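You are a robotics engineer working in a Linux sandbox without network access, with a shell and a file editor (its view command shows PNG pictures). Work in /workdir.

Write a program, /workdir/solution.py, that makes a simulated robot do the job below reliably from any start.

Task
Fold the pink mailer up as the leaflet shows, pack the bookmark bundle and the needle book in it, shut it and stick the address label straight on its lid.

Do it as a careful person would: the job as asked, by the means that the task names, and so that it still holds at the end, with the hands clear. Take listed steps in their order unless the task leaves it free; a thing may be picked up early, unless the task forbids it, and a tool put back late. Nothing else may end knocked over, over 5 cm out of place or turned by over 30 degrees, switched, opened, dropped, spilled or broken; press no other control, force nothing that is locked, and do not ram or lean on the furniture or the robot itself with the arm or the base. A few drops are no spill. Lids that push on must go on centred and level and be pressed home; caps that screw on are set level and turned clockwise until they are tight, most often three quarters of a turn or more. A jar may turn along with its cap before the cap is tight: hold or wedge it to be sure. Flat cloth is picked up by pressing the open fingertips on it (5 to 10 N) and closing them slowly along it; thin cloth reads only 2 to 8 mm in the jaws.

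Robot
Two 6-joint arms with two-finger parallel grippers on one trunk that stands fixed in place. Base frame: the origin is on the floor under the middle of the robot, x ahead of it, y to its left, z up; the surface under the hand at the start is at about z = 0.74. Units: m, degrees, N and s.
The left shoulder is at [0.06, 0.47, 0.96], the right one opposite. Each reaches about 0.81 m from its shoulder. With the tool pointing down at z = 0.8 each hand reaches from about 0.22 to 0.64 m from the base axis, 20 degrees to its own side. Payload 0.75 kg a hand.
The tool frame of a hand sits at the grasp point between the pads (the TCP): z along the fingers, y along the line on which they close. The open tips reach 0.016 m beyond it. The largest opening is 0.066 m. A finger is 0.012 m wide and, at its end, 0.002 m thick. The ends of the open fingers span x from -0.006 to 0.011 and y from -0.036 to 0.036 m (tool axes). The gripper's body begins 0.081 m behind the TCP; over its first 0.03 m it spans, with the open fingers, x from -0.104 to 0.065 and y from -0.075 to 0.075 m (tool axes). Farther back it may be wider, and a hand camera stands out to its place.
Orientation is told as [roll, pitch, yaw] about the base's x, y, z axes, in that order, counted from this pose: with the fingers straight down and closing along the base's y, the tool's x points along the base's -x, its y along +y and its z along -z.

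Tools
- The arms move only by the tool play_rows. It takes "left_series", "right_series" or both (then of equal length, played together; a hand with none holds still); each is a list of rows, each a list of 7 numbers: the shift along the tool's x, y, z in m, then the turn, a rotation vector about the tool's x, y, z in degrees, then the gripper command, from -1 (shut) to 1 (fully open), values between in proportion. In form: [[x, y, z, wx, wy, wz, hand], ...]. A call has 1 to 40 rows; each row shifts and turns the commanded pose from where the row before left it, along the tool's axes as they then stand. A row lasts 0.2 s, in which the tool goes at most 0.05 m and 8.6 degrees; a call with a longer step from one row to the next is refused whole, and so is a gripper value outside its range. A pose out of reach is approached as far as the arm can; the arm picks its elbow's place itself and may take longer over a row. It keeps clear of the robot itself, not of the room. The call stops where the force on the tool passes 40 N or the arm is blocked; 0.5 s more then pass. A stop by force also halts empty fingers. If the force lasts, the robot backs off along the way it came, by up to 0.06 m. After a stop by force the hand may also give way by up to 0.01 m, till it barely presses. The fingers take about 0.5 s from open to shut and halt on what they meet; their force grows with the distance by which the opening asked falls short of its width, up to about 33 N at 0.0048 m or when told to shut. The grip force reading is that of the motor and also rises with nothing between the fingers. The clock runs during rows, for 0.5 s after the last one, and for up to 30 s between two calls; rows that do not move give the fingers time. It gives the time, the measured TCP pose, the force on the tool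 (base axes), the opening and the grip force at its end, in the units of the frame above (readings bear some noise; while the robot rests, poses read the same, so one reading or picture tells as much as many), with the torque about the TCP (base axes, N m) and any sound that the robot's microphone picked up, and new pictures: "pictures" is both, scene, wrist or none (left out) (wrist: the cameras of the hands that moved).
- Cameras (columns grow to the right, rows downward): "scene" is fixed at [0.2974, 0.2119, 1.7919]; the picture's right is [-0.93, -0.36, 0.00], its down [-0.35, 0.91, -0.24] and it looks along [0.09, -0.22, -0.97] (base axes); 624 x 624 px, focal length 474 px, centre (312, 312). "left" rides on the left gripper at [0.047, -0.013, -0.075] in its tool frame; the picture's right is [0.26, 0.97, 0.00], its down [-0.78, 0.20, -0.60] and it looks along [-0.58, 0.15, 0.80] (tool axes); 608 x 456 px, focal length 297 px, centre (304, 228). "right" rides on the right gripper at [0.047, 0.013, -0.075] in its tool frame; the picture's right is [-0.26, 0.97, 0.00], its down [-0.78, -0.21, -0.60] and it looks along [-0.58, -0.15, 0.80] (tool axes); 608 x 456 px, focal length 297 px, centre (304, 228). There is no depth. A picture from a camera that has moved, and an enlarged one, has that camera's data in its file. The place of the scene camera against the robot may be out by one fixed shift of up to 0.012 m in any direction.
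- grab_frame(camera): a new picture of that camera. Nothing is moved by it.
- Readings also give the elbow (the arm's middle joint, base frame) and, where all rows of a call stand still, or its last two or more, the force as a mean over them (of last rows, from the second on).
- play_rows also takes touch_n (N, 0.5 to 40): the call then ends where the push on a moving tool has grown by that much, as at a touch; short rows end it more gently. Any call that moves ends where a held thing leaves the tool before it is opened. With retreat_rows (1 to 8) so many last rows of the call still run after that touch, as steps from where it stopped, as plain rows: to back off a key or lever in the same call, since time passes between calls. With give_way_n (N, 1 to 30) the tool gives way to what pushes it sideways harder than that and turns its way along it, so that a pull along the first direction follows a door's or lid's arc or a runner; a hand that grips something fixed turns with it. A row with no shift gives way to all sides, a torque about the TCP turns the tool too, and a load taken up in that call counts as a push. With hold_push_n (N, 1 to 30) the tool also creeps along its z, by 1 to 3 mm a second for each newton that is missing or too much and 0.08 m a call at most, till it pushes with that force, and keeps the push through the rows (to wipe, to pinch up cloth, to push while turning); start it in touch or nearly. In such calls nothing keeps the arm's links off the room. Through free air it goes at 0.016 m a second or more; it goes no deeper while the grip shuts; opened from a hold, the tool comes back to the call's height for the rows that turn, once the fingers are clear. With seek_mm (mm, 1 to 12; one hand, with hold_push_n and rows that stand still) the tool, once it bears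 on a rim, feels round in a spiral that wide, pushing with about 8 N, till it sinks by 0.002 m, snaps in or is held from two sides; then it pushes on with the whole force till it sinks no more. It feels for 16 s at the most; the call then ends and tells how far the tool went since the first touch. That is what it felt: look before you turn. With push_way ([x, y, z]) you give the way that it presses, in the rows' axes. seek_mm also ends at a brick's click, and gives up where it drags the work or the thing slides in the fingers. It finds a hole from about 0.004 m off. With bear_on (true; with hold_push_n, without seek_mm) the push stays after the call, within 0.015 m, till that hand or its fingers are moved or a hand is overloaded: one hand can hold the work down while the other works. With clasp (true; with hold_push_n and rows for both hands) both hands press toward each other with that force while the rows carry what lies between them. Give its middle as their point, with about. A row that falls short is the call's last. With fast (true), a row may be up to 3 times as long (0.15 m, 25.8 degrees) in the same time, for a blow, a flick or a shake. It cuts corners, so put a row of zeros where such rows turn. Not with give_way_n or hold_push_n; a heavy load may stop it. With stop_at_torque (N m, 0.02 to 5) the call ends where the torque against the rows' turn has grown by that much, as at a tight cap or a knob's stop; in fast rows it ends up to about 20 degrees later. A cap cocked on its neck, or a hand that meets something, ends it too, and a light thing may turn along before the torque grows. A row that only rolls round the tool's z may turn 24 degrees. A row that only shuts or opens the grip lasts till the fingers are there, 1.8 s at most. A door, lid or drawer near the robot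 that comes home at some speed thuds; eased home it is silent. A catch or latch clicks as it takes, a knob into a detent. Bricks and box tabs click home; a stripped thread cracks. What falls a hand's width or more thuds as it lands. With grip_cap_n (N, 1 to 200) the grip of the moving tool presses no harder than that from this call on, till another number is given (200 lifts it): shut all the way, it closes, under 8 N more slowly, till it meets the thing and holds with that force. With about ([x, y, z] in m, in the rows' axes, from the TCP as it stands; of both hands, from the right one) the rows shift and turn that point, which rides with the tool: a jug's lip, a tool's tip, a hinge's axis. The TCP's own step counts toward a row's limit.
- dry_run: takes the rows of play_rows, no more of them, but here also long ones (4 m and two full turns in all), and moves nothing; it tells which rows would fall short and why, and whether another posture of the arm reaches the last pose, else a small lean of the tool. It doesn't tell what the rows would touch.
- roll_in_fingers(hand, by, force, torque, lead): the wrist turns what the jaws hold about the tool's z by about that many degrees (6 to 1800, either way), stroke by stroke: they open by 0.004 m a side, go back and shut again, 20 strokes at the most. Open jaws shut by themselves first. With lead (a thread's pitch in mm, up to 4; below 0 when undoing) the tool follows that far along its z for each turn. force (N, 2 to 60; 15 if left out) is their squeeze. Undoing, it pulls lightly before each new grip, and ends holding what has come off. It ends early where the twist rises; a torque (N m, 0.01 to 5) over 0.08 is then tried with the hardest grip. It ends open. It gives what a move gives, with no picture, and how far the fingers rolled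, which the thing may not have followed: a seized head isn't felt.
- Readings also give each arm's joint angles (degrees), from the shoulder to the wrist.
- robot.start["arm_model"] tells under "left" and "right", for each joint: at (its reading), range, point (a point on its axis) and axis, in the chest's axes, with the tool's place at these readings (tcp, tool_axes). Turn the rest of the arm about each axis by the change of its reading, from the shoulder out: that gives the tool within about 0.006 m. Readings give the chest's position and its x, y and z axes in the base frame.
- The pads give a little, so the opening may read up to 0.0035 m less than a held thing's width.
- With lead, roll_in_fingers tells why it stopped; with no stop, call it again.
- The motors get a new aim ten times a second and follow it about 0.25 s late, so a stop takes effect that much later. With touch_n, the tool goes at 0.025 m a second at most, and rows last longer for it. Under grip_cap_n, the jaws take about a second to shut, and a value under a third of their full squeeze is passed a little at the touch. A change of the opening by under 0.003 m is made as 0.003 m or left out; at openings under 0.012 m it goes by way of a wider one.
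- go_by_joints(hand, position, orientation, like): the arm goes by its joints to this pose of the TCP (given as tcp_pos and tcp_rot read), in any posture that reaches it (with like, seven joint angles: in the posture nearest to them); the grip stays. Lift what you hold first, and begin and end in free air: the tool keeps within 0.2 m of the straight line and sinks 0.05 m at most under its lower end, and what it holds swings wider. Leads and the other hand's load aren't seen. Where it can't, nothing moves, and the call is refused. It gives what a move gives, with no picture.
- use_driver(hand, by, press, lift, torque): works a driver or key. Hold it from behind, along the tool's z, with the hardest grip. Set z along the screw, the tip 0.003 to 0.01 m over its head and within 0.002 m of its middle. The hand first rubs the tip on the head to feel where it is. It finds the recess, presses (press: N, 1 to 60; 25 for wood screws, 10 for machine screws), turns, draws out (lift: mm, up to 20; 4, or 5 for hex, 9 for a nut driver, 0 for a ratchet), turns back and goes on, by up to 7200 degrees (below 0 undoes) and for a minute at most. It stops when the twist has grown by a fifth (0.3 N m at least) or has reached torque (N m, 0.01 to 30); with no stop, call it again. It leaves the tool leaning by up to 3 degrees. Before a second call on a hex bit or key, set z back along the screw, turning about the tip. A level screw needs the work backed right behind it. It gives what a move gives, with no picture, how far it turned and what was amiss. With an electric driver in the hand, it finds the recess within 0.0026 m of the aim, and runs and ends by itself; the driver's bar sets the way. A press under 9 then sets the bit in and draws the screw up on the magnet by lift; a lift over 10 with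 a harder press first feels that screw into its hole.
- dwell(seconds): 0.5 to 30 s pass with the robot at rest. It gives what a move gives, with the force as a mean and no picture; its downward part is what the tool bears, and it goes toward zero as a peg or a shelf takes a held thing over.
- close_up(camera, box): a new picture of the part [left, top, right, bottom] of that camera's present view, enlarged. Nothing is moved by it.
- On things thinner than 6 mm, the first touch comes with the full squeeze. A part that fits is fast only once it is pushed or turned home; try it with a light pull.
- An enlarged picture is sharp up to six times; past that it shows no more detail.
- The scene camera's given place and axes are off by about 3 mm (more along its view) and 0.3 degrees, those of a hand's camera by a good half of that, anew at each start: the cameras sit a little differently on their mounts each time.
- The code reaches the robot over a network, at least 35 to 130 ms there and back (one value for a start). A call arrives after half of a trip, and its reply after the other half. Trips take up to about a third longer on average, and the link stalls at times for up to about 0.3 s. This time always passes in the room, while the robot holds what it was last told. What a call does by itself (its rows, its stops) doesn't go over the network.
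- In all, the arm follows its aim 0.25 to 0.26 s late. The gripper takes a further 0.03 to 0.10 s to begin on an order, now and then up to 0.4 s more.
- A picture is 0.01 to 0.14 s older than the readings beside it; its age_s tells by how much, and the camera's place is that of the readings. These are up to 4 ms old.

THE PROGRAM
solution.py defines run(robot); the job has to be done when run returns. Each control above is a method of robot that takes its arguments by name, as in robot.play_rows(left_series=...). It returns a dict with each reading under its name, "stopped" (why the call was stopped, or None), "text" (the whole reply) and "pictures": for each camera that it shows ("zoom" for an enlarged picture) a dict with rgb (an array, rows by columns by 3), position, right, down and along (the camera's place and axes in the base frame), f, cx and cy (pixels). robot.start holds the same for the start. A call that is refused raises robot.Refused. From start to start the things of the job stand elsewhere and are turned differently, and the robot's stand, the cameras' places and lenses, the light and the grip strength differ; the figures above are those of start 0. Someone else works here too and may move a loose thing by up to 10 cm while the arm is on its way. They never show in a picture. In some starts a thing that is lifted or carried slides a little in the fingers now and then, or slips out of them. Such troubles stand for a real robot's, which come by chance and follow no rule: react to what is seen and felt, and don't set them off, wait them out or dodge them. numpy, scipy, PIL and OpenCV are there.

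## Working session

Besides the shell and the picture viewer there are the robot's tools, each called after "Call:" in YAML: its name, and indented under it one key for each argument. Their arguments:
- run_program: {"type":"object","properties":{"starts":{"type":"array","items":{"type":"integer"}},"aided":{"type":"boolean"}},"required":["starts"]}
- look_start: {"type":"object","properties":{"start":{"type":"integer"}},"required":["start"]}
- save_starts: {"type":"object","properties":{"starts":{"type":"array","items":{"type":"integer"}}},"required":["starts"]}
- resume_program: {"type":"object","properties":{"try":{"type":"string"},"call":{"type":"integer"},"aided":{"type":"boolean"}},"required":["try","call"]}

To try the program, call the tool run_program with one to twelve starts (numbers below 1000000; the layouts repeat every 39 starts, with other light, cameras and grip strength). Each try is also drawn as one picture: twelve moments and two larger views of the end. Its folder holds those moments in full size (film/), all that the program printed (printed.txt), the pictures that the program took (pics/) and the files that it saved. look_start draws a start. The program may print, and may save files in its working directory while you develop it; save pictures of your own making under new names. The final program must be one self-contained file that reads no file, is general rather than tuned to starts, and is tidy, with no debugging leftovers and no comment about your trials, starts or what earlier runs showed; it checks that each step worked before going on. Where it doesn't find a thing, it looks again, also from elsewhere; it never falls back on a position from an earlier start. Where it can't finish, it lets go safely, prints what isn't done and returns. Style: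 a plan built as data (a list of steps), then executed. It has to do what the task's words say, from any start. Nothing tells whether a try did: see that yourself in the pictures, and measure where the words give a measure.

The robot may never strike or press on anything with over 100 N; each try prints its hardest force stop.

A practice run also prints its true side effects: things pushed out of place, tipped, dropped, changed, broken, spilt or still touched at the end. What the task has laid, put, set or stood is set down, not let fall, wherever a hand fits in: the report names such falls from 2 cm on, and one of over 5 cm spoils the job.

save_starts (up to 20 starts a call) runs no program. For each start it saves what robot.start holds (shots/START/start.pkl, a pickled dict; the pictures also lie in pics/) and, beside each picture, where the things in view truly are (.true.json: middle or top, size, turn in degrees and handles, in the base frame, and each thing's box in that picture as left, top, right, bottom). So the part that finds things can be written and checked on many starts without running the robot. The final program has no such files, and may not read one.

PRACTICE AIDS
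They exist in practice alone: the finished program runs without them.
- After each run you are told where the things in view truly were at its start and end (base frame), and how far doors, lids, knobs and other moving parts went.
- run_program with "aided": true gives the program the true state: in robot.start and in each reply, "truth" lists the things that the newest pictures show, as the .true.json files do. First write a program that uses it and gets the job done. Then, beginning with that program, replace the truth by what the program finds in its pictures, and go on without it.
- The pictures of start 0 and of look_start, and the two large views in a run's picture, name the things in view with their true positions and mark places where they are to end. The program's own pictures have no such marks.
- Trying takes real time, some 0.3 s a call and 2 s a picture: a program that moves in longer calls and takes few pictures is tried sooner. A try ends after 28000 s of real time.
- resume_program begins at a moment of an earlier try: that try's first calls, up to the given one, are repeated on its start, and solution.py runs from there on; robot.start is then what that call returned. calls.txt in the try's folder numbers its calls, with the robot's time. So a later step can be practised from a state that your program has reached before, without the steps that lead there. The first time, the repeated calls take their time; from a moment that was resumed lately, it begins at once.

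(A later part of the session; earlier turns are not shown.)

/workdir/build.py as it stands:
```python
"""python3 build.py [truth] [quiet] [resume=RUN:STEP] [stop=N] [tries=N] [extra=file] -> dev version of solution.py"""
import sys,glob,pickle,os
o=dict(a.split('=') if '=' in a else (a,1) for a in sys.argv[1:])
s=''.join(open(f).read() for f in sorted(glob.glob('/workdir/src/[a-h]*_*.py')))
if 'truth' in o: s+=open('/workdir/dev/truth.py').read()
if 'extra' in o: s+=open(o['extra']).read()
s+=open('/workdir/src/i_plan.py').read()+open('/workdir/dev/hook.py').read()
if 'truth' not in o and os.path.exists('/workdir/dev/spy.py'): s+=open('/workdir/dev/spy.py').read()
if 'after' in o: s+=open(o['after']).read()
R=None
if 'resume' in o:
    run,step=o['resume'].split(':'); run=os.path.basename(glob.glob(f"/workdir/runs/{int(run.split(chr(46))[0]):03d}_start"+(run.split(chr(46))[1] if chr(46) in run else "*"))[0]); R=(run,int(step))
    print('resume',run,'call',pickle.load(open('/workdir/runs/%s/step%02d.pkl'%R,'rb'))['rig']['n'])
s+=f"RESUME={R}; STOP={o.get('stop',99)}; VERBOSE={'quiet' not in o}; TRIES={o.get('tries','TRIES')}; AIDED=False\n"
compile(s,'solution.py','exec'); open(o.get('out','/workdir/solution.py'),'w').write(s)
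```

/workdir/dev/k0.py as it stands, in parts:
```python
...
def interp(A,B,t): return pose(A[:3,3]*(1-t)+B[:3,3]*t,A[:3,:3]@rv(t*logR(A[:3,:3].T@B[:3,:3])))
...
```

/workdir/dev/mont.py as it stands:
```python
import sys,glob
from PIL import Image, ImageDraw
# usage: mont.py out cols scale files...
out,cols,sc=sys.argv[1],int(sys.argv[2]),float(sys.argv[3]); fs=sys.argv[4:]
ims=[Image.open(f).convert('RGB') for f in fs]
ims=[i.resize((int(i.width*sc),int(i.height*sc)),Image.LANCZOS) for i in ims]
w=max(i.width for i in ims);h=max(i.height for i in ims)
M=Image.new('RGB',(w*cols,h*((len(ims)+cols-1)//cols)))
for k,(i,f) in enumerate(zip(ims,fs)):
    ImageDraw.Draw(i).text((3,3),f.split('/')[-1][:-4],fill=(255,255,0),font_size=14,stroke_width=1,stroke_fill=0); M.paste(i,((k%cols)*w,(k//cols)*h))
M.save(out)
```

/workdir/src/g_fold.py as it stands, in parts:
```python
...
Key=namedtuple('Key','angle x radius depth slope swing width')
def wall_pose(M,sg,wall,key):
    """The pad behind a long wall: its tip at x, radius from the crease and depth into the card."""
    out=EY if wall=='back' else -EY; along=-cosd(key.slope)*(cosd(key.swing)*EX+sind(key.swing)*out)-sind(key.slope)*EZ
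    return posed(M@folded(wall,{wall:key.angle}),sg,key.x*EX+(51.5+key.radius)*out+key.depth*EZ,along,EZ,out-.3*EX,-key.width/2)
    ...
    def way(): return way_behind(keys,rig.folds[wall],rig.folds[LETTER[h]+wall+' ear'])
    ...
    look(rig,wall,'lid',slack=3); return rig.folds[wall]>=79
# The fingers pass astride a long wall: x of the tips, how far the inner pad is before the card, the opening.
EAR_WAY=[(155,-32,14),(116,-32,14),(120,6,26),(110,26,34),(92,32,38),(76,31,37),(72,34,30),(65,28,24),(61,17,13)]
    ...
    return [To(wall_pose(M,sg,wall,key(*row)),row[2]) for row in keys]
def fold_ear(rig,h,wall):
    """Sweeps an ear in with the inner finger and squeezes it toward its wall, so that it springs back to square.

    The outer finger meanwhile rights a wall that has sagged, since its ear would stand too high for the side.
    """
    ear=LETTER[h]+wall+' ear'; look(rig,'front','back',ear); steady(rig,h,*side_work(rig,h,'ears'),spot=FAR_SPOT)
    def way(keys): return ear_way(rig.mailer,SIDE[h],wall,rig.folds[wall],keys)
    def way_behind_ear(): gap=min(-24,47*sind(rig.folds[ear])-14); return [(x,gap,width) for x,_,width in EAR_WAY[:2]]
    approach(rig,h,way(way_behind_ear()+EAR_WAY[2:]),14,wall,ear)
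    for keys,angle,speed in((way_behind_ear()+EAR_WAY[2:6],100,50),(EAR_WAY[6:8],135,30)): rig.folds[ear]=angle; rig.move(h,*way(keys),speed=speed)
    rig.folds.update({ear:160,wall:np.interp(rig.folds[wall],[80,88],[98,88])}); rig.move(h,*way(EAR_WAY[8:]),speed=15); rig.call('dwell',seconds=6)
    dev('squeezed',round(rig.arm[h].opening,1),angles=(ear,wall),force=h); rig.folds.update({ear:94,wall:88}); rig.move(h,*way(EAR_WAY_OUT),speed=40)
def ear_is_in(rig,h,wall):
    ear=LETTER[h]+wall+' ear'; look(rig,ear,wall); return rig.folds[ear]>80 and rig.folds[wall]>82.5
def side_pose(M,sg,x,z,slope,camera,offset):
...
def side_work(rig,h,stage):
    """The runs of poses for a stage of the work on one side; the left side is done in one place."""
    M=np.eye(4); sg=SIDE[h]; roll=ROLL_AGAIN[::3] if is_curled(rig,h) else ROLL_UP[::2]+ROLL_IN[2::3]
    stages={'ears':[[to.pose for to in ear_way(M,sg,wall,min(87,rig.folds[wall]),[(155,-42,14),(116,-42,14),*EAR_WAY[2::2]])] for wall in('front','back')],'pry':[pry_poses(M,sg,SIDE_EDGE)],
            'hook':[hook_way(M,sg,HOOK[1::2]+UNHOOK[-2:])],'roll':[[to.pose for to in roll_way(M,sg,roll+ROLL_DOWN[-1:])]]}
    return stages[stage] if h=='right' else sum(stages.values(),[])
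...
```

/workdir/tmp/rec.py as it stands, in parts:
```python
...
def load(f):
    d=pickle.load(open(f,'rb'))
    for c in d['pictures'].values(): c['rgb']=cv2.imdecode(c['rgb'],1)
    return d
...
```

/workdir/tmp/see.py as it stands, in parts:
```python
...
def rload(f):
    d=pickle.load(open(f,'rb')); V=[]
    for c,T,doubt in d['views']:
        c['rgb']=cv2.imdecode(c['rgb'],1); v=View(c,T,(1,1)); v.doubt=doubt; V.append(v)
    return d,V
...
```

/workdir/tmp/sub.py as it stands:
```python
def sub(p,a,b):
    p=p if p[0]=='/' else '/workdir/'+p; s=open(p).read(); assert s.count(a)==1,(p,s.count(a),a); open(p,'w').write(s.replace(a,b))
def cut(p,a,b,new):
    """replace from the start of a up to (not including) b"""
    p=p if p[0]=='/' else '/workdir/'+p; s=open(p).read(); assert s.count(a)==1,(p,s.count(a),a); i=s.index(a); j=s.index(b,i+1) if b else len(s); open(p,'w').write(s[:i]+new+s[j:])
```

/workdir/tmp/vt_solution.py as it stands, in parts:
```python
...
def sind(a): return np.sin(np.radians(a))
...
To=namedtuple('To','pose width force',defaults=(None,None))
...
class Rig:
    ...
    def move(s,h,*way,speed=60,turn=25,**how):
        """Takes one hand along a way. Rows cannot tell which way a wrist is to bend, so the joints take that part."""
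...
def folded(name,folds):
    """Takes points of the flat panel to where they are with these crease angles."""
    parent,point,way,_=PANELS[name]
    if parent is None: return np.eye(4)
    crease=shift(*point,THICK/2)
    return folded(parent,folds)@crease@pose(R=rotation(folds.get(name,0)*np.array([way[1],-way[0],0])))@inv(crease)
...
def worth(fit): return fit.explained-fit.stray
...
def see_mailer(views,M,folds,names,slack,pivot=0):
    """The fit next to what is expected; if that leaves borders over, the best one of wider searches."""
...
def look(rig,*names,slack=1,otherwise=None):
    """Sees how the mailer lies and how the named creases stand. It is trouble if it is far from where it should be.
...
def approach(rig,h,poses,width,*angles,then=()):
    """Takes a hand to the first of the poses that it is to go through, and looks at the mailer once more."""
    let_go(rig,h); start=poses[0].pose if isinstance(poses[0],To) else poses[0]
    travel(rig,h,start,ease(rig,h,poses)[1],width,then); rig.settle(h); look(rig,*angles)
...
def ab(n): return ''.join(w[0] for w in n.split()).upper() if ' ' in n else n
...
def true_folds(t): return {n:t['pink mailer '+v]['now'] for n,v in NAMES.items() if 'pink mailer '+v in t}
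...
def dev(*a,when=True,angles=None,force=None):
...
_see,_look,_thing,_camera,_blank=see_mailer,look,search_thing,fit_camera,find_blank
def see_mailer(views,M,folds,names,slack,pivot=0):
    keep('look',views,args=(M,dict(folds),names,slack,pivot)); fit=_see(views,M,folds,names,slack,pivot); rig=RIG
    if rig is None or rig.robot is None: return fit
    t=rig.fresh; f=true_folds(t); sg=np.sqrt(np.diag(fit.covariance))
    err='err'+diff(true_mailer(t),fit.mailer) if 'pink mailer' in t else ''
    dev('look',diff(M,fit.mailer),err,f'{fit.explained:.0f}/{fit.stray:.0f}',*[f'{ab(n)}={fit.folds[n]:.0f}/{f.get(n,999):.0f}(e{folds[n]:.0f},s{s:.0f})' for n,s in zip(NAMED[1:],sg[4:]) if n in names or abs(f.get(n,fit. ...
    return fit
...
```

```bash
cd /workdir; cat runs/095_start40/log.txt | cut -c1-200; python3 dev/mont.py tmp/sheet.png 2 0.55 $(ls runs/095_start40/snap_* | sed -n 2,9p)
```

```text
384 547 == 6 fold the left back ear in
387 547 look (0.2,0.1,0.0) err(1.4,7.5,0.7) 1263/20 front=89/88(e89,s1) back=83/83(e82,s1) LBE=-33/-34(e-34,s1)
393 552 look (0.3,-0.3,-0.0) err(1.7,7.2,0.7) 1243/15 back=83/83(e83,s1) LBE=-33/-34(e-33,s1)
397 554 key (155, np.float64(-39.9020226542975), 14) 14.0 [-30.  59.  71. -68.  61. 113.] LBE=-34 back=83 lid=-31 LW=1 lag[0 1 4] F[ 4 10 -7]
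401 555 key (116, np.float64(-39.9020226542975), 14) 14.0 [-34.  61.  65. -68.  59. 108.] LBE=-34 back=83 lid=-31 LW=1 lag[ 0  0 -1] F[ -6 -12   5]
405 558 key (120, 6, 26) 26.6 [-35.  55.  79. -73.  56. 116.] LBE=1 back=95 lid=-31 LW=1 lag[ 6 -3  5] F[ 3 10 -9]
409 560 key (110, 26, 34) 33.3 [-37.  53.  83. -75.  54. 118.] LBE=29 back=95 lid=-31 LW=1 lag[ 7 -5  5] F[  4  13 -11]
413 562 key (92, 32, 38) 38.9 [-38.  53.  81. -76.  53. 117.] LBE=49 back=93 lid=-31 LW=1 lag[ 10 -12  -1] F[-8 -9  5]
417 564 key (76, 31, 37) 38.9 [-38.  55.  79. -79.  53. 118.] LBE=50 back=93 lid=-31 LW=1 lag[ 19 -20  -1] F[-11  -7   7]
421 565 key (72, 34, 30) 29.4 [-38.  55.  80. -81.  52. 120.] LBE=33 back=95 lid=-31 LW=1 lag[ 21 -25   0] F[ 1 15 -6]
425 566 key (65, 28, 24) 23.8 [-39.  55.  79. -82.  52. 119.] LBE=23 back=96 lid=-31 LW=1 lag[ 20 -23  -2] F[-11  -6   7]
429 567 key (61, 17, 13) 12.3 [-40.  57.  76. -80.  53. 117.] LBE=22 back=96 lid=-32 LW=1 lag[ 13 -15  -2] F[-9 -9  6]
431 574 squeezed 12.3 LBE=22 back=96 lag[ 13 -15  -1] F[-8 -6  5]
435 578 look (-5.8,-16.6,10.6) err(3.4,6.4,0.2) 1174/22 back=90/90(e88,s1) LBE=98/20(e94,s2)
435 578 TROUBLE the mailer has moved
436 580 NOT DONE fold the left back ear in
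436 580 == end
```

View /workdir/tmp/sheet.png

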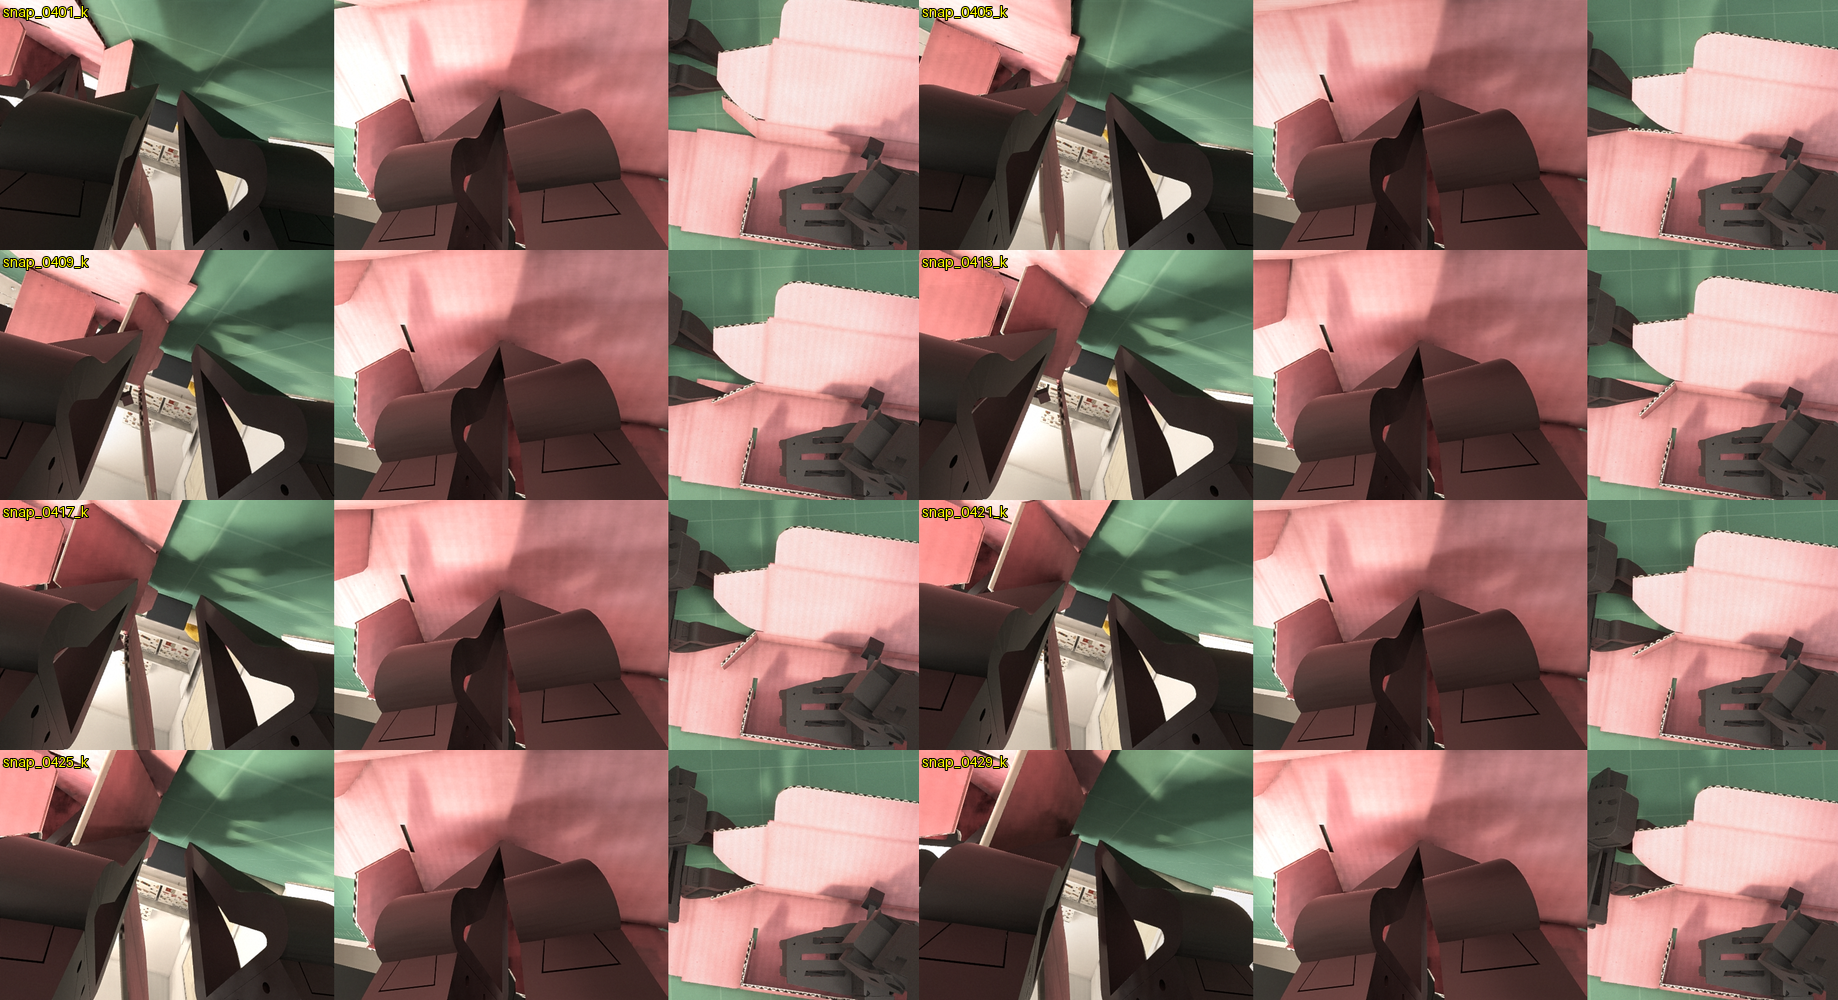

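```bash
cd /workdir; cp -r src tmp/src_before_ear; cat tmp/sub.py; cat > tmp/e1.py <<'EOF'
from sub import *
p='/workdir/src/g_fold.py'
cut(p,"# The fingers pass astride a long wall","def fold_ear",'''# The fingers pass astride a long wall: x of the tips, how far the inner pad is before the card, the opening,
# and the pushes along the wall and away from it that the ear's crease needs.
EAR_WAY=[(155,-32,14,0,0),(116,-32,14,0,0),(120,6,26,0,2.5),(110,26,34,3,3),(92,32,38,5,1.5),(76,31,37,5.5,-1),(72,34,30,5.5,-1),(65,28,24,4.5,0),(61,17,13,3,0)]
EAR_WAY_OUT=[(72,40,36,0,0),(80,46,43,0,0),(92,50,50,0,0),(110,46,50,0,0),(140,40,50,0,0)]
def ear_way(M,sg,wall,angle,keys):
    """The hand sinks a little as it goes in, to pass under the lid's wing."""
    R=(M@folded(wall,{wall:angle}))[:3,:3]
    def key(x,gap,width): sunk=np.interp(x,[68,92],[3.5,0]); return Key(angle,x,28-sunk,gap-width,0,32-sunk,width)
    return [To(wall_pose(M,sg,wall,key(x,gap,width)),width,R@[-sg*along,0,away]) for x,gap,width,along,away in keys]
def behind_ear(angle): return [(x,min(-24,47*sind(angle)-14),*rest) for x,_,*rest in EAR_WAY[:2]]
''')
sub(p,"""    def way_behind_ear(): gap=min(-24,47*sind(rig.folds[ear])-14); return [(x,gap,width) for x,_,width in EAR_WAY[:2]]
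    approach(rig,h,way(way_behind_ear()+EAR_WAY[2:]),14,wall,ear)
    for keys,angle,speed in((way_behind_ear()+EAR_WAY[2:6],100,50),(EAR_WAY[6:8],135,30)): rig.folds[ear]=angle; rig.move(h,*way(keys),speed=speed)
""","""    approach(rig,h,way(behind_ear(rig.folds[ear])+EAR_WAY[2:]),14,wall,ear)
    for keys,angle,speed in((behind_ear(rig.folds[ear])+EAR_WAY[2:6],100,50),(EAR_WAY[6:8],135,30)): rig.folds[ear]=angle; rig.move(h,*way(keys),speed=speed); dev('sweep',angles=(ear,wall),force=h)
""")
sub(p,"[(155,-42,14),(116,-42,14),*EAR_WAY[2::2]]","behind_ear(-37)+EAR_WAY[2::2]")
sub(p,"look(rig,ear,wall); return rig.folds[ear]>80","look(rig,ear,wall,otherwise={ear:30}); return rig.folds[ear]>80")
EOF
cd tmp; python3 e1.py; cd ..; for r in 91.40 80.1 87.22 87.8; do python3 build.py resume=$r:6 stop=7 tries=1 out=tmp/x.py; done; python3 build.py resume=91.40:6 stop=7 tries=1
```

```text
def sub(p,a,b):
    p=p if p[0]=='/' else '/workdir/'+p; s=open(p).read(); assert s.count(a)==1,(p,s.count(a),a); open(p,'w').write(s.replace(a,b))
def cut(p,a,b,new):
    """replace from the start of a up to (not including) b"""
    p=p if p[0]=='/' else '/workdir/'+p; s=open(p).read(); assert s.count(a)==1,(p,s.count(a),a); i=s.index(a); j=s.index(b,i+1) if b else len(s); open(p,'w').write(s[:i]+new+s[j:])
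resume 091_start40 call 384
resume 080_start1 call 320
resume 087_start22 call 312
resume 087_start8 call 365
resume 091_start40 call 384
```

Call:
resume_program:
  try: "091_start40"
  call: 384
  aided: true

```text
start 40: the program ran to its end; ended at 572 s after 22 calls; force stops 0; side effects: order box is still touched; picture: runs/096_start40/film.png
truly, at the start (base frame, m): pink mailer middle [0.324, 0.002, 0.741], turned -99.0 degrees; bookmark bundle middle [0.444, 0.355, 0.753], turned 40.0 degrees; pink mailer inside top [0.328, 0.001, 0.743], turned -99.0 degrees; needle book middle [0.508, 0.272, 0.753], turned 34.0 degrees; address label middle [0.363, -0.39, 0.815], turned -95.0 degrees; pink mailer left inner wall middle [0.352, 0.185, 0.741], turned to -0.0 degrees (shut 90.0, open 0.0); pink mailer left wall top middle [0.347, 0.153, 0.741], turned to -0.0 degrees (shut 90.0, open 0.0); pink mailer left outer wall middle [0.342, 0.121, 0.741], turned to -0.0 degrees (shut 90.0, open 0.0); pink mailer left back ear middle [0.419, 0.098, 0.741], turned to 0.0 degrees (shut 90.0, open 0.0); pink mailer left front ear middle [0.262, 0.122, 0.741], turned to -0.0 degrees (shut 90.0, open 0.0); white order tray middle [0.477, 0.312, 0.746], turned 38.0 degrees; pink mailer left lid wing middle [0.498, 0.078, 0.741], turned to 0.0 degrees (shut 90.0, open 0.0); pink mailer right outer wall middle [0.306, -0.118, 0.741], turned to -0.0 degrees (shut 90.0, open 0.0); pink mailer right wall top middle [0.301, -0.15, 0.741], turned to -0.0 degrees (shut 90.0, open 0.0); pink mailer right back ear middle [0.387, -0.119, 0.741], turned to 0.0 degrees (shut 90.0, open 0.0); pink mailer right inner wall middle [0.297, -0.182, 0.741],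 turned to -0.0 degrees (shut 90.0, open 0.0)
truly, at the end (base frame, m): pink mailer middle [0.334, -0.089, 0.741], turned -101.0 degrees; bookmark bundle middle [0.444, 0.355, 0.753], turned 40.0 degrees; pink mailer inside top [0.338, -0.09, 0.743], turned -101.0 degrees; needle book middle [0.508, 0.272, 0.753], turned 34.0 degrees; address label middle [0.363, -0.39, 0.815], turned -95.0 degrees; pink mailer front wall middle [0.282, -0.079, 0.771], turned to 88.0 degrees (shut 90.0, open 0.0); pink mailer left wall top middle [0.363, 0.061, 0.742], turned to 0.1 degrees (shut 90.0, open 0.0); pink mailer back wall middle [0.384, -0.099, 0.771], turned to 89.6 degrees (shut 90.0, open 0.0); pink mailer left inner wall middle [0.369, 0.093, 0.742], turned to 0.2 degrees (shut 90.0, open 0.0); pink mailer left outer wall middle [0.357, 0.029, 0.741], turned to 0.0 degrees (shut 90.0, open 0.0); pink mailer left back ear middle [0.379, -0.009, 0.77], turned to 89.9 degrees (shut 90.0, open 0.0); pink mailer left front ear middle [0.321, 0.001, 0.77], turned to 93.0 degrees (shut 90.0, open 0.0); pink mailer left lid wing middle [0.428, -0.005, 0.844], turned to 1.1 degrees (shut 90.0, open 0.0); pink mailer lid middle [0.409, -0.104, 0.844], turned to -29.4 degrees (shut 90.0, open 0.0); pink mailer right front ear middle [0.255, -0.185, 0.769], turned to -15.9 degrees (shut 90.0, open 0.0); pink mailer right outer wall middle [0.311, -0.208, 0.742], turned to 0.1 degrees (shut 90.0, open 0.0)
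truly, parts that move: pink mailer left inner wall turns from 90 (shut) to 0 (open) degrees: -0 at the start, -0 to 0.2 on the way, 0.2 at the end; pink mailer left wall top turns from 90 (shut) to 0 (open) degrees: -0 at the start, -0 to 0.1 on the way, 0.1 at the end; pink mailer left outer wall turns from 90 (shut) to 0 (open) degrees: -0 at the start, -0 to 0.2 on the way, 0 at the end; pink mailer left back ear turns from 90 (shut) to 0 (open) degrees: 0 at the start, -33.6 to 154.5 on the way, 89.9 at the end; pink mailer left front ear turns from 90 (shut) to 0 (open) degrees: -0 at the start, -0 to 93.1 on the way, 93 at the end; pink mailer left lid wing turns from 90 (shut) to 0 (open) degrees: 0 at the start, 0 to 5 on the way, 1.1 at the end; pink mailer right outer wall turns from 90 (shut) to 0 (open) degrees: -0 at the start, -0 to 0.1 on the way, 0.1 at the end; pink mailer right wall top turns from 90 (shut) to 0 (open) degrees: -0 at the start, -0 to -0 on the way, -0 at the end
calls 406 sim 571 real 23
```

```bash
cd /workdir; cat runs/096_start40/log.txt | cut -c1-200
```

```text
384 547 == 6 fold the left back ear in
387 547 look (0.2,0.1,0.0) err(1.4,7.5,0.7) 1265/28 front=89/88(e89,s1) back=83/83(e82,s1) LBE=-33/-34(e-34,s1)
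395 554 look (0.1,-0.2,-0.0) err(1.5,7.3,0.7) 1240/16 back=82/83(e83,s1) LBE=-33/-34(e-33,s1)
397 559 sweep LBE=114 back=82 lag[ 2 -2 -5] F[-10 -11   5]
399 560 sweep LBE=131 back=79 lag[ 8 -7 -2] F[-14 -12   5]
402 568 squeezed 13.2 LBE=153 back=90 lag[ 8 -5  2] F[ 2  8 -4]
406 571 look (1.2,-0.3,-0.1) err(2.7,7.0,0.6) 1223/18 back=89/90(e88,s1) LBE=89/90(e94,s1)
406 571 look (1.2,-0.3,-0.1) err(2.8,7.0,0.6) 1223/18 back=89/90(e88,s1) LBE=89/90(e30,s1)
406 571 == end
```

```bash
cd /workdir; python3 - <<'EOF'
import sys; sys.path.insert(0,'tmp')
from sub import *
sub('src/g_fold.py',"(76,31,37,5.5,-1),(72,34,30,5.5,-1),(65,28,24,4.5,0),(61,17,13,3,0)]","(76,31,37,5.5,0),(72,34,30,6,0),(65,28,24,5.5,0),(61,17,13,4,.5)]")
EOF
cat tmp/vt.py | head -30; cat > tmp/t37.py <<'EOF'
from see import *
import sys
for r in sys.argv[1:]:
  for R in sorted(glob.glob(f'/workdir/runs/{r}')):
    out=[]
    for f in sorted(glob.glob(R+'/rec_*_look.pkl')):
        n=int(f.split('rec_')[1][:4])
        if n<280 or n>680: continue
        d=pickle.load(open(f,'rb'))
        if ' ear in' not in d['step']: continue
        M,folds,names,slack,pivot=d['args']; ears=[x for x in names if 'ear' in x]
        if not ears or folds[ears[0]]!=94 or len(names)>2: continue
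        d,V=rload(f); e=ears[0]; t=true_folds(d['truth']).get(e,999)
        a=see_mailer(V,M,folds,names,slack,pivot); b=see_mailer(V,M,{**folds,e:30},names,slack,pivot)
        out.append(f'{ab(e)} t{t:.0f}: {a.folds[e]:.0f}({worth(a):.0f}) {b.folds[e]:.0f}({worth(b):.0f})')
    print(R[-11:],' | '.join(out),flush=True)
EOF
cd tmp; timeout 550 python3 t37.py 095_start40 091_start40 080_start1 087_start22 087_start8 '089_*'
```

```text
import sys,os; os.environ['OMP_NUM_THREADS']=os.environ['OPENBLAS_NUM_THREADS']='1'; sys.path.insert(0,'/workdir/tmp'); from rec import load
import glob,pickle,numpy as np,subprocess,time,cv2
cv2.setNumThreads(1); np.set_printoptions(suppress=True,linewidth=170,precision=1)
subprocess.run(['python3','/workdir/build.py','out=/workdir/tmp/vt_solution.py']+([] if os.path.exists('/workdir/dev/spy.py') else ['truth']))
G={}; exec(compile(open('/workdir/tmp/vt_solution.py').read(),'/workdir/tmp/vt_solution.py','exec'),G); globals().update({k:v for k,v in G.items() if k[0]!='_'})
def rec(f):
    d=load(f); rig=restore(None,d); rig.scene['rgb']=np.zeros((624,624,3),'u1'); return rig,d
def views_of(rig,d): return [scene_view(rig,c) if n=='scene' else hand_view(rig.arm[n],c) for n,c in d['pictures'].items()]
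def tstate(rig):
    """true pose (refined from the panels' middles) and angles"""
    t=rig.fresh; f=true_folds(t)
    if 'pink mailer' not in t: return None,f
    M=true_mailer(t)
    for a,b in(('left outer wall','right outer wall'),('left front ear','right front ear')):
        a,b=t.get('pink mailer '+a),t.get('pink mailer '+b)
        if a and b and abs(a['now']-b['now'])<1:
            v=np.subtract(b['centre'],a['centre']); return on_table(M[0,3],M[1,3],(yaw_of(M)+2*atan2d(v[1],v[0]))/3),f
    return M,f
def draw(views,d,fit,h=456):
    out=[]; frames=panel_frames(fit.mailer,fit.folds)
    for v,c,T in zip(views,d['pictures'].values(),fit.cameras):
        im=(c['rgb'][...,::-1]*.7).astype('u1').copy(); seen,P,W,O=visible_edges(frames,T[:3,3]); u,s=v.project(P,T); m=match(v,T,frames,1)
        for p in u[(s>0)&(np.abs(u).max(1)<1e4)]: cv2.circle(im,tuple(p.round().astype(int).tolist()),1,(255,255,0),-1)
        for p,ok,g in zip(v.pixels,m.near&(np.abs(m.miss)<2),v.on_mat&(v.gaps<4)): cv2.circle(im,tuple(p.round().astype(int).tolist()),1,(0,255,255) if ok else (0,0,255) if g else (255,0,0),-1)
        out.append(cv2.resize(im,None,fx=h/im.shape[0],fy=h/im.shape[0],interpolation=cv2.INTER_AREA))
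    out=np.hstack(out); return np.pad(out,((0,0),(0,max(0,4*h-out.shape[1])),(0,0)))[:,:4*h]
def scene_cal(run):
    f=f'/workdir/tmp/cal_{run}.pkl'
    if not os.path.exists(f):
        rig,d=rec(glob.glob(f'/workdir/runs/{run}/rec_*_things.pkl')[0]); v=View(d['pictures']['scene'],rig.scene_pose,(8,.4))
095_start40 LBE t20: 98(1152) 19(1148)
091_start40 LFE t93: 92(1178) 93(1179) | LBE t30: 93(838) 31(835) | LBE t86: 94(1057) 94(1054) | RFE t95: 91(1226) 91(1226) | RBE t97: 98(1238) 98(1232)
/080_start1 LFE t96: 94(993) 47(992) | LBE t32: 65(1153) 33(1151) | LBE t86: 92(1100) 43(1096) | RFE t93: 96(914) 44(913) | RBE t95: 96(1003) 96(1010)
087_start22 LFE t95: 96(1427) 95(1427) | LBE t4: 3(1198) 3(1198) | LBE t95: 96(1352) 96(1353) | RFE t94: 93(1280) 93(1280) | RBE t95: 94(1326) 94(1325)
/087_start8 LFE t95: 93(1451) 93(1445) | LBE t81: 80(1432) 80(1424) | LBE t89: 88(1476) 88(1463) | RFE t91: 85(1339) 88(1330) | RBE t93: 93(1246) 93(1250)
089_start11 LFE t94: 94(1514) 94(1516) | LBE t91: 92(1605) 92(1602) | RFE t89: 89(1273) 89(1273) | RBE t96: 96(1345) 96(1345)
089_start17 LFE t98: 96(1545) 96(1545) | LBE t94: 93(1401) 93(1402) | RFE t94: 95(1426) 95(1425) | RBE t93: 94(1255) 94(1255)
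089_start19 LFE t96: 97(1388) 97(1388) | LBE t95: 96(1311) 96(1311) | RFE t92: 90(1349) 90(1350) | RBE t93: 92(1183) 92(1183)
089_start23 LFE t96: 95(1709) 95(1706) | LBE t87: 86(1620) 86(1620) | RFE t94: 91(1450) 92(1442) | RBE t96: 97(1486) 97(1486)
089_start25 LFE t96: 94(1621) 94(1616) | LBE t94: 94(1638) 94(1638) | RFE t90: 84(1362) 84(1362) | RBE t92: 92(1389) 92(1394)
089_start27 LFE t97: 96(1400) 96(1400) | LBE t92: 91(1290) 91(1291) | RFE t90: 90(1326) 90(1325) | RBE t97: 97(1192) 97(1192)
089_start29 LFE t96: 96(1452) 96(1452) | LBE t92: 91(1407) 91(1413) | RFE t90: 92(1439) 91(1435) | RBE t98: 98(1448) 99(1454)
/089_start3 LFE t94: 92(1336) 92(1330) | LBE t95: 94(1351) 94(1330) | RFE t96: 90(1118) 91(1118) | RBE t93: 93(1186) 93(1188)
089_start30 LFE t96: 95(1553) 95(1553) | LBE t94: 96(1397) 96(1398) | RFE t94: 94(1358) 94(1358) | RBE t93: 93(1201) 93(1201)
089_start32 LFE t96: 98(1109) 98(1105) | LBE t90: 91(1069) 91(1071) | RFE t93: 93(1236) 93(1236) | RBE t95: 95(954) 51(907)
089_start34 LFE t96: 94(1674) 94(1677) | LBE t95: 94(1398) 94(1402) | RFE t93: 96(1525) 97(1525) | RBE t98: 98(1274) 98(1301)
/089_start7 LFE t97: 94(743) 94(745) | LBE t93: 91(711) 91(709) | RFE t93: 92(834) 92(820) | RBE t96: 95(802) 95(805)
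```

```bash
cd /workdir; python3 - <<'EOF'
import sys; sys.path.insert(0,'tmp')
from sub import *
sub('src/g_fold.py',"(110,46,50,0,0),(140,40,50,0,0)]","(110,46,50,0,0),(150,40,50,0,0),(155,-25,24,0,0)]")
EOF
echo "EAR_WAY=[(x,g,w,0,0) for x,g,w,_,_ in EAR_WAY]" > tmp/x_ear2.py
python3 build.py resume=91.40:6 stop=7 tries=1 extra=tmp/x_ear2.py
```

```text
resume 091_start40 call 384
```

Call:
resume_program:
  try: "091_start40"
  call: 384
  aided: true

```text
start 40: the program ran to its end; ended at 579 s after 24 calls; force stops 0; side effects: none; picture: runs/097_start40/film.png
truly, at the start (base frame, m): pink mailer middle [0.324, 0.002, 0.741], turned -99.0 degrees; bookmark bundle middle [0.444, 0.355, 0.753], turned 40.0 degrees; pink mailer inside top [0.328, 0.001, 0.743], turned -99.0 degrees; needle book middle [0.508, 0.272, 0.753], turned 34.0 degrees; address label middle [0.363, -0.39, 0.815], turned -95.0 degrees; pink mailer left inner wall middle [0.352, 0.185, 0.741], turned to -0.0 degrees (shut 90.0, open 0.0); pink mailer left wall top middle [0.347, 0.153, 0.741], turned to -0.0 degrees (shut 90.0, open 0.0); pink mailer left outer wall middle [0.342, 0.121, 0.741], turned to -0.0 degrees (shut 90.0, open 0.0); pink mailer left back ear middle [0.419, 0.098, 0.741], turned to 0.0 degrees (shut 90.0, open 0.0); pink mailer left front ear middle [0.262, 0.122, 0.741], turned to -0.0 degrees (shut 90.0, open 0.0); white order tray middle [0.477, 0.312, 0.746], turned 38.0 degrees; pink mailer left lid wing middle [0.498, 0.078, 0.741], turned to 0.0 degrees (shut 90.0, open 0.0); pink mailer right outer wall middle [0.306, -0.118, 0.741], turned to -0.0 degrees (shut 90.0, open 0.0); pink mailer right wall top middle [0.301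, -0.15, 0.741], turned to -0.0 degrees (shut 90.0, open 0.0); pink mailer right back ear middle [0.387, -0.119, 0.741], turned to 0.0 degrees (shut 90.0, open 0.0); pink mailer right inner wall middle [0.297, -0.182, 0.741], turned to -0.0 degrees (shut 90.0, open 0.0)
truly, at the end (base frame, m): pink mailer middle [0.325, -0.081, 0.741], turned -91.0 degrees; bookmark bundle middle [0.444, 0.355, 0.753], turned 40.0 degrees; pink mailer inside top [0.329, -0.081, 0.743], turned -91.0 degrees; needle book middle [0.508, 0.272, 0.753], turned 34.0 degrees; address label middle [0.363, -0.39, 0.815], turned -95.0 degrees; pink mailer front wall middle [0.273, -0.08, 0.771], turned to 88.0 degrees (shut 90.0, open 0.0); pink mailer back wall middle [0.377, -0.082, 0.771], turned to 89.4 degrees (shut 90.0, open 0.0); pink mailer left front ear middle [0.297, 0.006, 0.77], turned to 93.0 degrees (shut 90.0, open 0.0); pink mailer lid middle [0.403, -0.083, 0.843], turned to -31.0 degrees (shut 90.0, open 0.0); pink mailer left lid wing middle [0.405, 0.018, 0.843], turned to 1.1 degrees (shut 90.0, open 0.0); pink mailer right front ear middle [0.264, -0.189, 0.769], turned to -15.9 degrees (shut 90.0, open 0.0); pink mailer right outer wall middle [0.323, -0.202, 0.742], turned to 0.1 degrees (shut 90.0, open 0.0); pink mailer right back ear middle [0.387, -0.189, 0.769], turned to -33.8 degrees (shut 90.0, open 0.0); pink mailer left back ear middle [0.369, 0.026, 0.77], turned to 26.9 degrees (shut 90.0, open 0.0); pink mailer left outer wall middle [0.328, 0.039, 0.742], turned to 0.0 degrees (shut 90.0, open 0.0); pink mailer right lid wing middle [0.397, -0.183, 0.846], turned to 12.7 degrees (shut 90.0, open 0.0)
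truly, parts that move: pink mailer left inner wall turns from 90 (shut) to 0 (open) degrees: -0 at the start, -0 to 0.2 on the way, 0.2 at the end; pink mailer left wall top turns from 90 (shut) to 0 (open) degrees: -0 at the start, -0 to 1.3 on the way, 1.3 at the end; pink mailer left outer wall turns from 90 (shut) to 0 (open) degrees: -0 at the start, -0 to 0.2 on the way, 0 at the end; pink mailer left back ear turns from 90 (shut) to 0 (open) degrees: 0 at the start, -33.6 to 59.2 on the way, 26.9 at the end; pink mailer left front ear turns from 90 (shut) to 0 (open) degrees: -0 at the start, -0 to 93.1 on the way, 93 at the end; pink mailer left lid wing turns from 90 (shut) to 0 (open) degrees: 0 at the start, 0 to 1.1 on the way, 1.1 at the end; pink mailer right outer wall turns from 90 (shut) to 0 (open) degrees: -0 at the start, -0 to 0.3 on the way, 0.1 at the end; pink mailer right wall top turns from 90 (shut) to 0 (open) degrees: -0 at the start, -0 to 0.5 on the way, 0.5 at the end
Trouble: the mailer has moved.
FAILED 6 fold the left back ear in
calls 408 sim 579 real 27
```

```bash
cd /workdir; cat runs/097_start40/log.txt | cut -c1-200; python3 build.py resume=91.40:6 stop=7 tries=1
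```

```text
384 547 == 6 fold the left back ear in
387 547 look (0.2,0.1,0.0) err(1.4,7.5,0.7) 1265/28 front=89/88(e89,s1) back=83/83(e82,s1) LBE=-33/-34(e-34,s1)
395 554 look (0.1,-0.2,-0.0) err(1.5,7.3,0.7) 1237/22 back=82/83(e83,s1) LBE=-33/-34(e-33,s1)
397 559 sweep LBE=59 back=93 lag[ 18 -20  -6] F[-11  -8   7]
399 560 sweep LBE=29 back=95 lag[ 17 -23  -8] F[-9 -5  7]
402 568 squeezed 12.0 LBE=28 back=96 lag[ 18 -24  -9] F[ 0 11 -5]
406 573 look (-4.9,-15.4,9.7) err(4.2,6.6,0.4) 1188/24 back=89/90(e88,s1) LBE=94/27(e94,s4)
406 573 look (-4.8,-15.6,9.8) err(4.3,6.4,0.4) 1202/24 back=89/90(e88,s1) LBE=25/27(e30,s2)
406 573 TROUBLE the mailer has moved
408 579 NOT DONE fold the left back ear in
408 579 == end
resume 091_start40 call 384
```

Call:
resume_program:
  try: "091_start40"
  call: 384
  aided: true

```text
start 40: the program ran to its end; ended at 574 s after 22 calls; force stops 0; side effects: order box is still touched; picture: runs/098_start40/film.png
truly, at the start (base frame, m): pink mailer middle [0.324, 0.002, 0.741], turned -99.0 degrees; bookmark bundle middle [0.444, 0.355, 0.753], turned 40.0 degrees; pink mailer inside top [0.328, 0.001, 0.743], turned -99.0 degrees; needle book middle [0.508, 0.272, 0.753], turned 34.0 degrees; address label middle [0.363, -0.39, 0.815], turned -95.0 degrees; pink mailer left inner wall middle [0.352, 0.185, 0.741], turned to -0.0 degrees (shut 90.0, open 0.0); pink mailer left wall top middle [0.347, 0.153, 0.741], turned to -0.0 degrees (shut 90.0, open 0.0); pink mailer left outer wall middle [0.342, 0.121, 0.741], turned to -0.0 degrees (shut 90.0, open 0.0); pink mailer left back ear middle [0.419, 0.098, 0.741], turned to 0.0 degrees (shut 90.0, open 0.0); pink mailer left front ear middle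 [0.262, 0.122, 0.741], turned to -0.0 degrees (shut 90.0, open 0.0); white order tray middle [0.477, 0.312, 0.746], turned 38.0 degrees; pink mailer left lid wing middle [0.498, 0.078, 0.741], turned to 0.0 degrees (shut 90.0, open 0.0); pink mailer right outer wall middle [0.306, -0.118, 0.741], turned to -0.0 degrees (shut 90.0, open 0.0); pink mailer right wall top middle [0.301, -0.15, 0.741], turned to -0.0 degrees (shut 90.0, open 0.0); pink mailer right back ear middle [0.387, -0.119, 0.741], turned to 0.0 degrees (shut 90.0, open 0.0); pink mailer right inner wall middle [0.297, -0.182, 0.741], turned to -0.0 degrees (shut 90.0, open 0.0)
truly, at the end (base frame, m): pink mailer middle [0.334, -0.089, 0.741], turned -101.0 degrees; bookmark bundle middle [0.444, 0.355, 0.753], turned 40.0 degrees; pink mailer inside top [0.338, -0.09, 0.743], turned -101.0 degrees; needle book middle [0.508, 0.272, 0.753], turned 34.0 degrees; address label middle [0.363, -0.39, 0.815], turned -95.0 degrees; pink mailer front wall middle [0.282, -0.079, 0.771], turned to 88.0 degrees (shut 90.0, open 0.0); pink mailer back wall middle [0.385, -0.1, 0.771], turned to 89.0 degrees (shut 90.0, open 0.0); pink mailer left front ear middle [0.321, 0.001, 0.77], turned to 93.0 degrees (shut 90.0, open 0.0); pink mailer left back ear middle [0.38, -0.008, 0.77], turned to 87.4 degrees (shut 90.0, open 0.0); pink mailer left lid wing middle [0.429, -0.005, 0.844], turned to 1.2 degrees (shut 90.0, open 0.0); pink mailer left wall top middle [0.364, 0.061, 0.742], turned to 0.0 degrees (shut 90.0, open 0.0); pink mailer left inner wall middle [0.37, 0.092, 0.742], turned to 0.2 degrees (shut 90.0, open 0.0); pink mailer left outer wall middle [0.357, 0.029, 0.741], turned to 0.0 degrees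 (shut 90.0, open 0.0); pink mailer lid middle [0.41, -0.104, 0.844], turned to -29.0 degrees (shut 90.0, open 0.0); pink mailer right front ear middle [0.255, -0.185, 0.769], turned to -15.9 degrees (shut 90.0, open 0.0); pink mailer right outer wall middle [0.31, -0.208, 0.742], turned to 0.1 degrees (shut 90.0, open 0.0)
truly, parts that move: pink mailer left inner wall turns from 90 (shut) to 0 (open) degrees: -0 at the start, -0 to 0.2 on the way, 0.2 at the end; pink mailer left wall top turns from 90 (shut) to 0 (open) degrees: -0 at the start, -0 to -0 on the way, 0 at the end; pink mailer left outer wall turns from 90 (shut) to 0 (open) degrees: -0 at the start, -0 to 0.2 on the way, 0 at the end; pink mailer left back ear turns from 90 (shut) to 0 (open) degrees: 0 at the start, -33.6 to 154.2 on the way, 87.4 at the end; pink mailer left front ear turns from 90 (shut) to 0 (open) degrees: -0 at the start, -0 to 93.1 on the way, 93 at the end; pink mailer left lid wing turns from 90 (shut) to 0 (open) degrees: 0 at the start, 0 to 4 on the way, 1.2 at the end; pink mailer right outer wall turns from 90 (shut) to 0 (open) degrees: -0 at the start, -0 to 0.1 on the way, 0.1 at the end; pink mailer right wall top turns from 90 (shut) to 0 (open) degrees: -0 at the start, -0 to -0 on the way, -0 at the end
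calls 406 sim 573 real 24
```

```bash
cd /workdir; cat runs/098_start40/log.txt | cut -c1-200
```

```text
384 547 == 6 fold the left back ear in
387 547 look (0.2,0.1,0.0) err(1.4,7.5,0.7) 1265/28 front=89/88(e89,s1) back=83/83(e82,s1) LBE=-33/-34(e-34,s1)
395 554 look (0.1,-0.2,-0.0) err(1.6,7.3,0.7) 1238/25 back=82/83(e83,s1) LBE=-33/-34(e-33,s1)
397 558 sweep LBE=114 back=82 lag[ 2 -1 -5] F[-10 -11   6]
399 560 sweep LBE=130 back=80 lag[ 8 -6 -2] F[-14 -11   6]
402 568 squeezed 12.9 LBE=153 back=92 lag[ 8 -5  1] F[  1   8 -10]
406 573 look (1.4,-0.1,-0.3) err(2.9,7.3,0.4) 1250/29 back=88/89(e88,s1) LBE=94/87(e94,s1)
406 573 look (1.4,-0.1,-0.3) err(3.0,7.3,0.4) 1247/29 back=88/89(e88,s1) LBE=94/87(e30,s1)
406 573 == end
```

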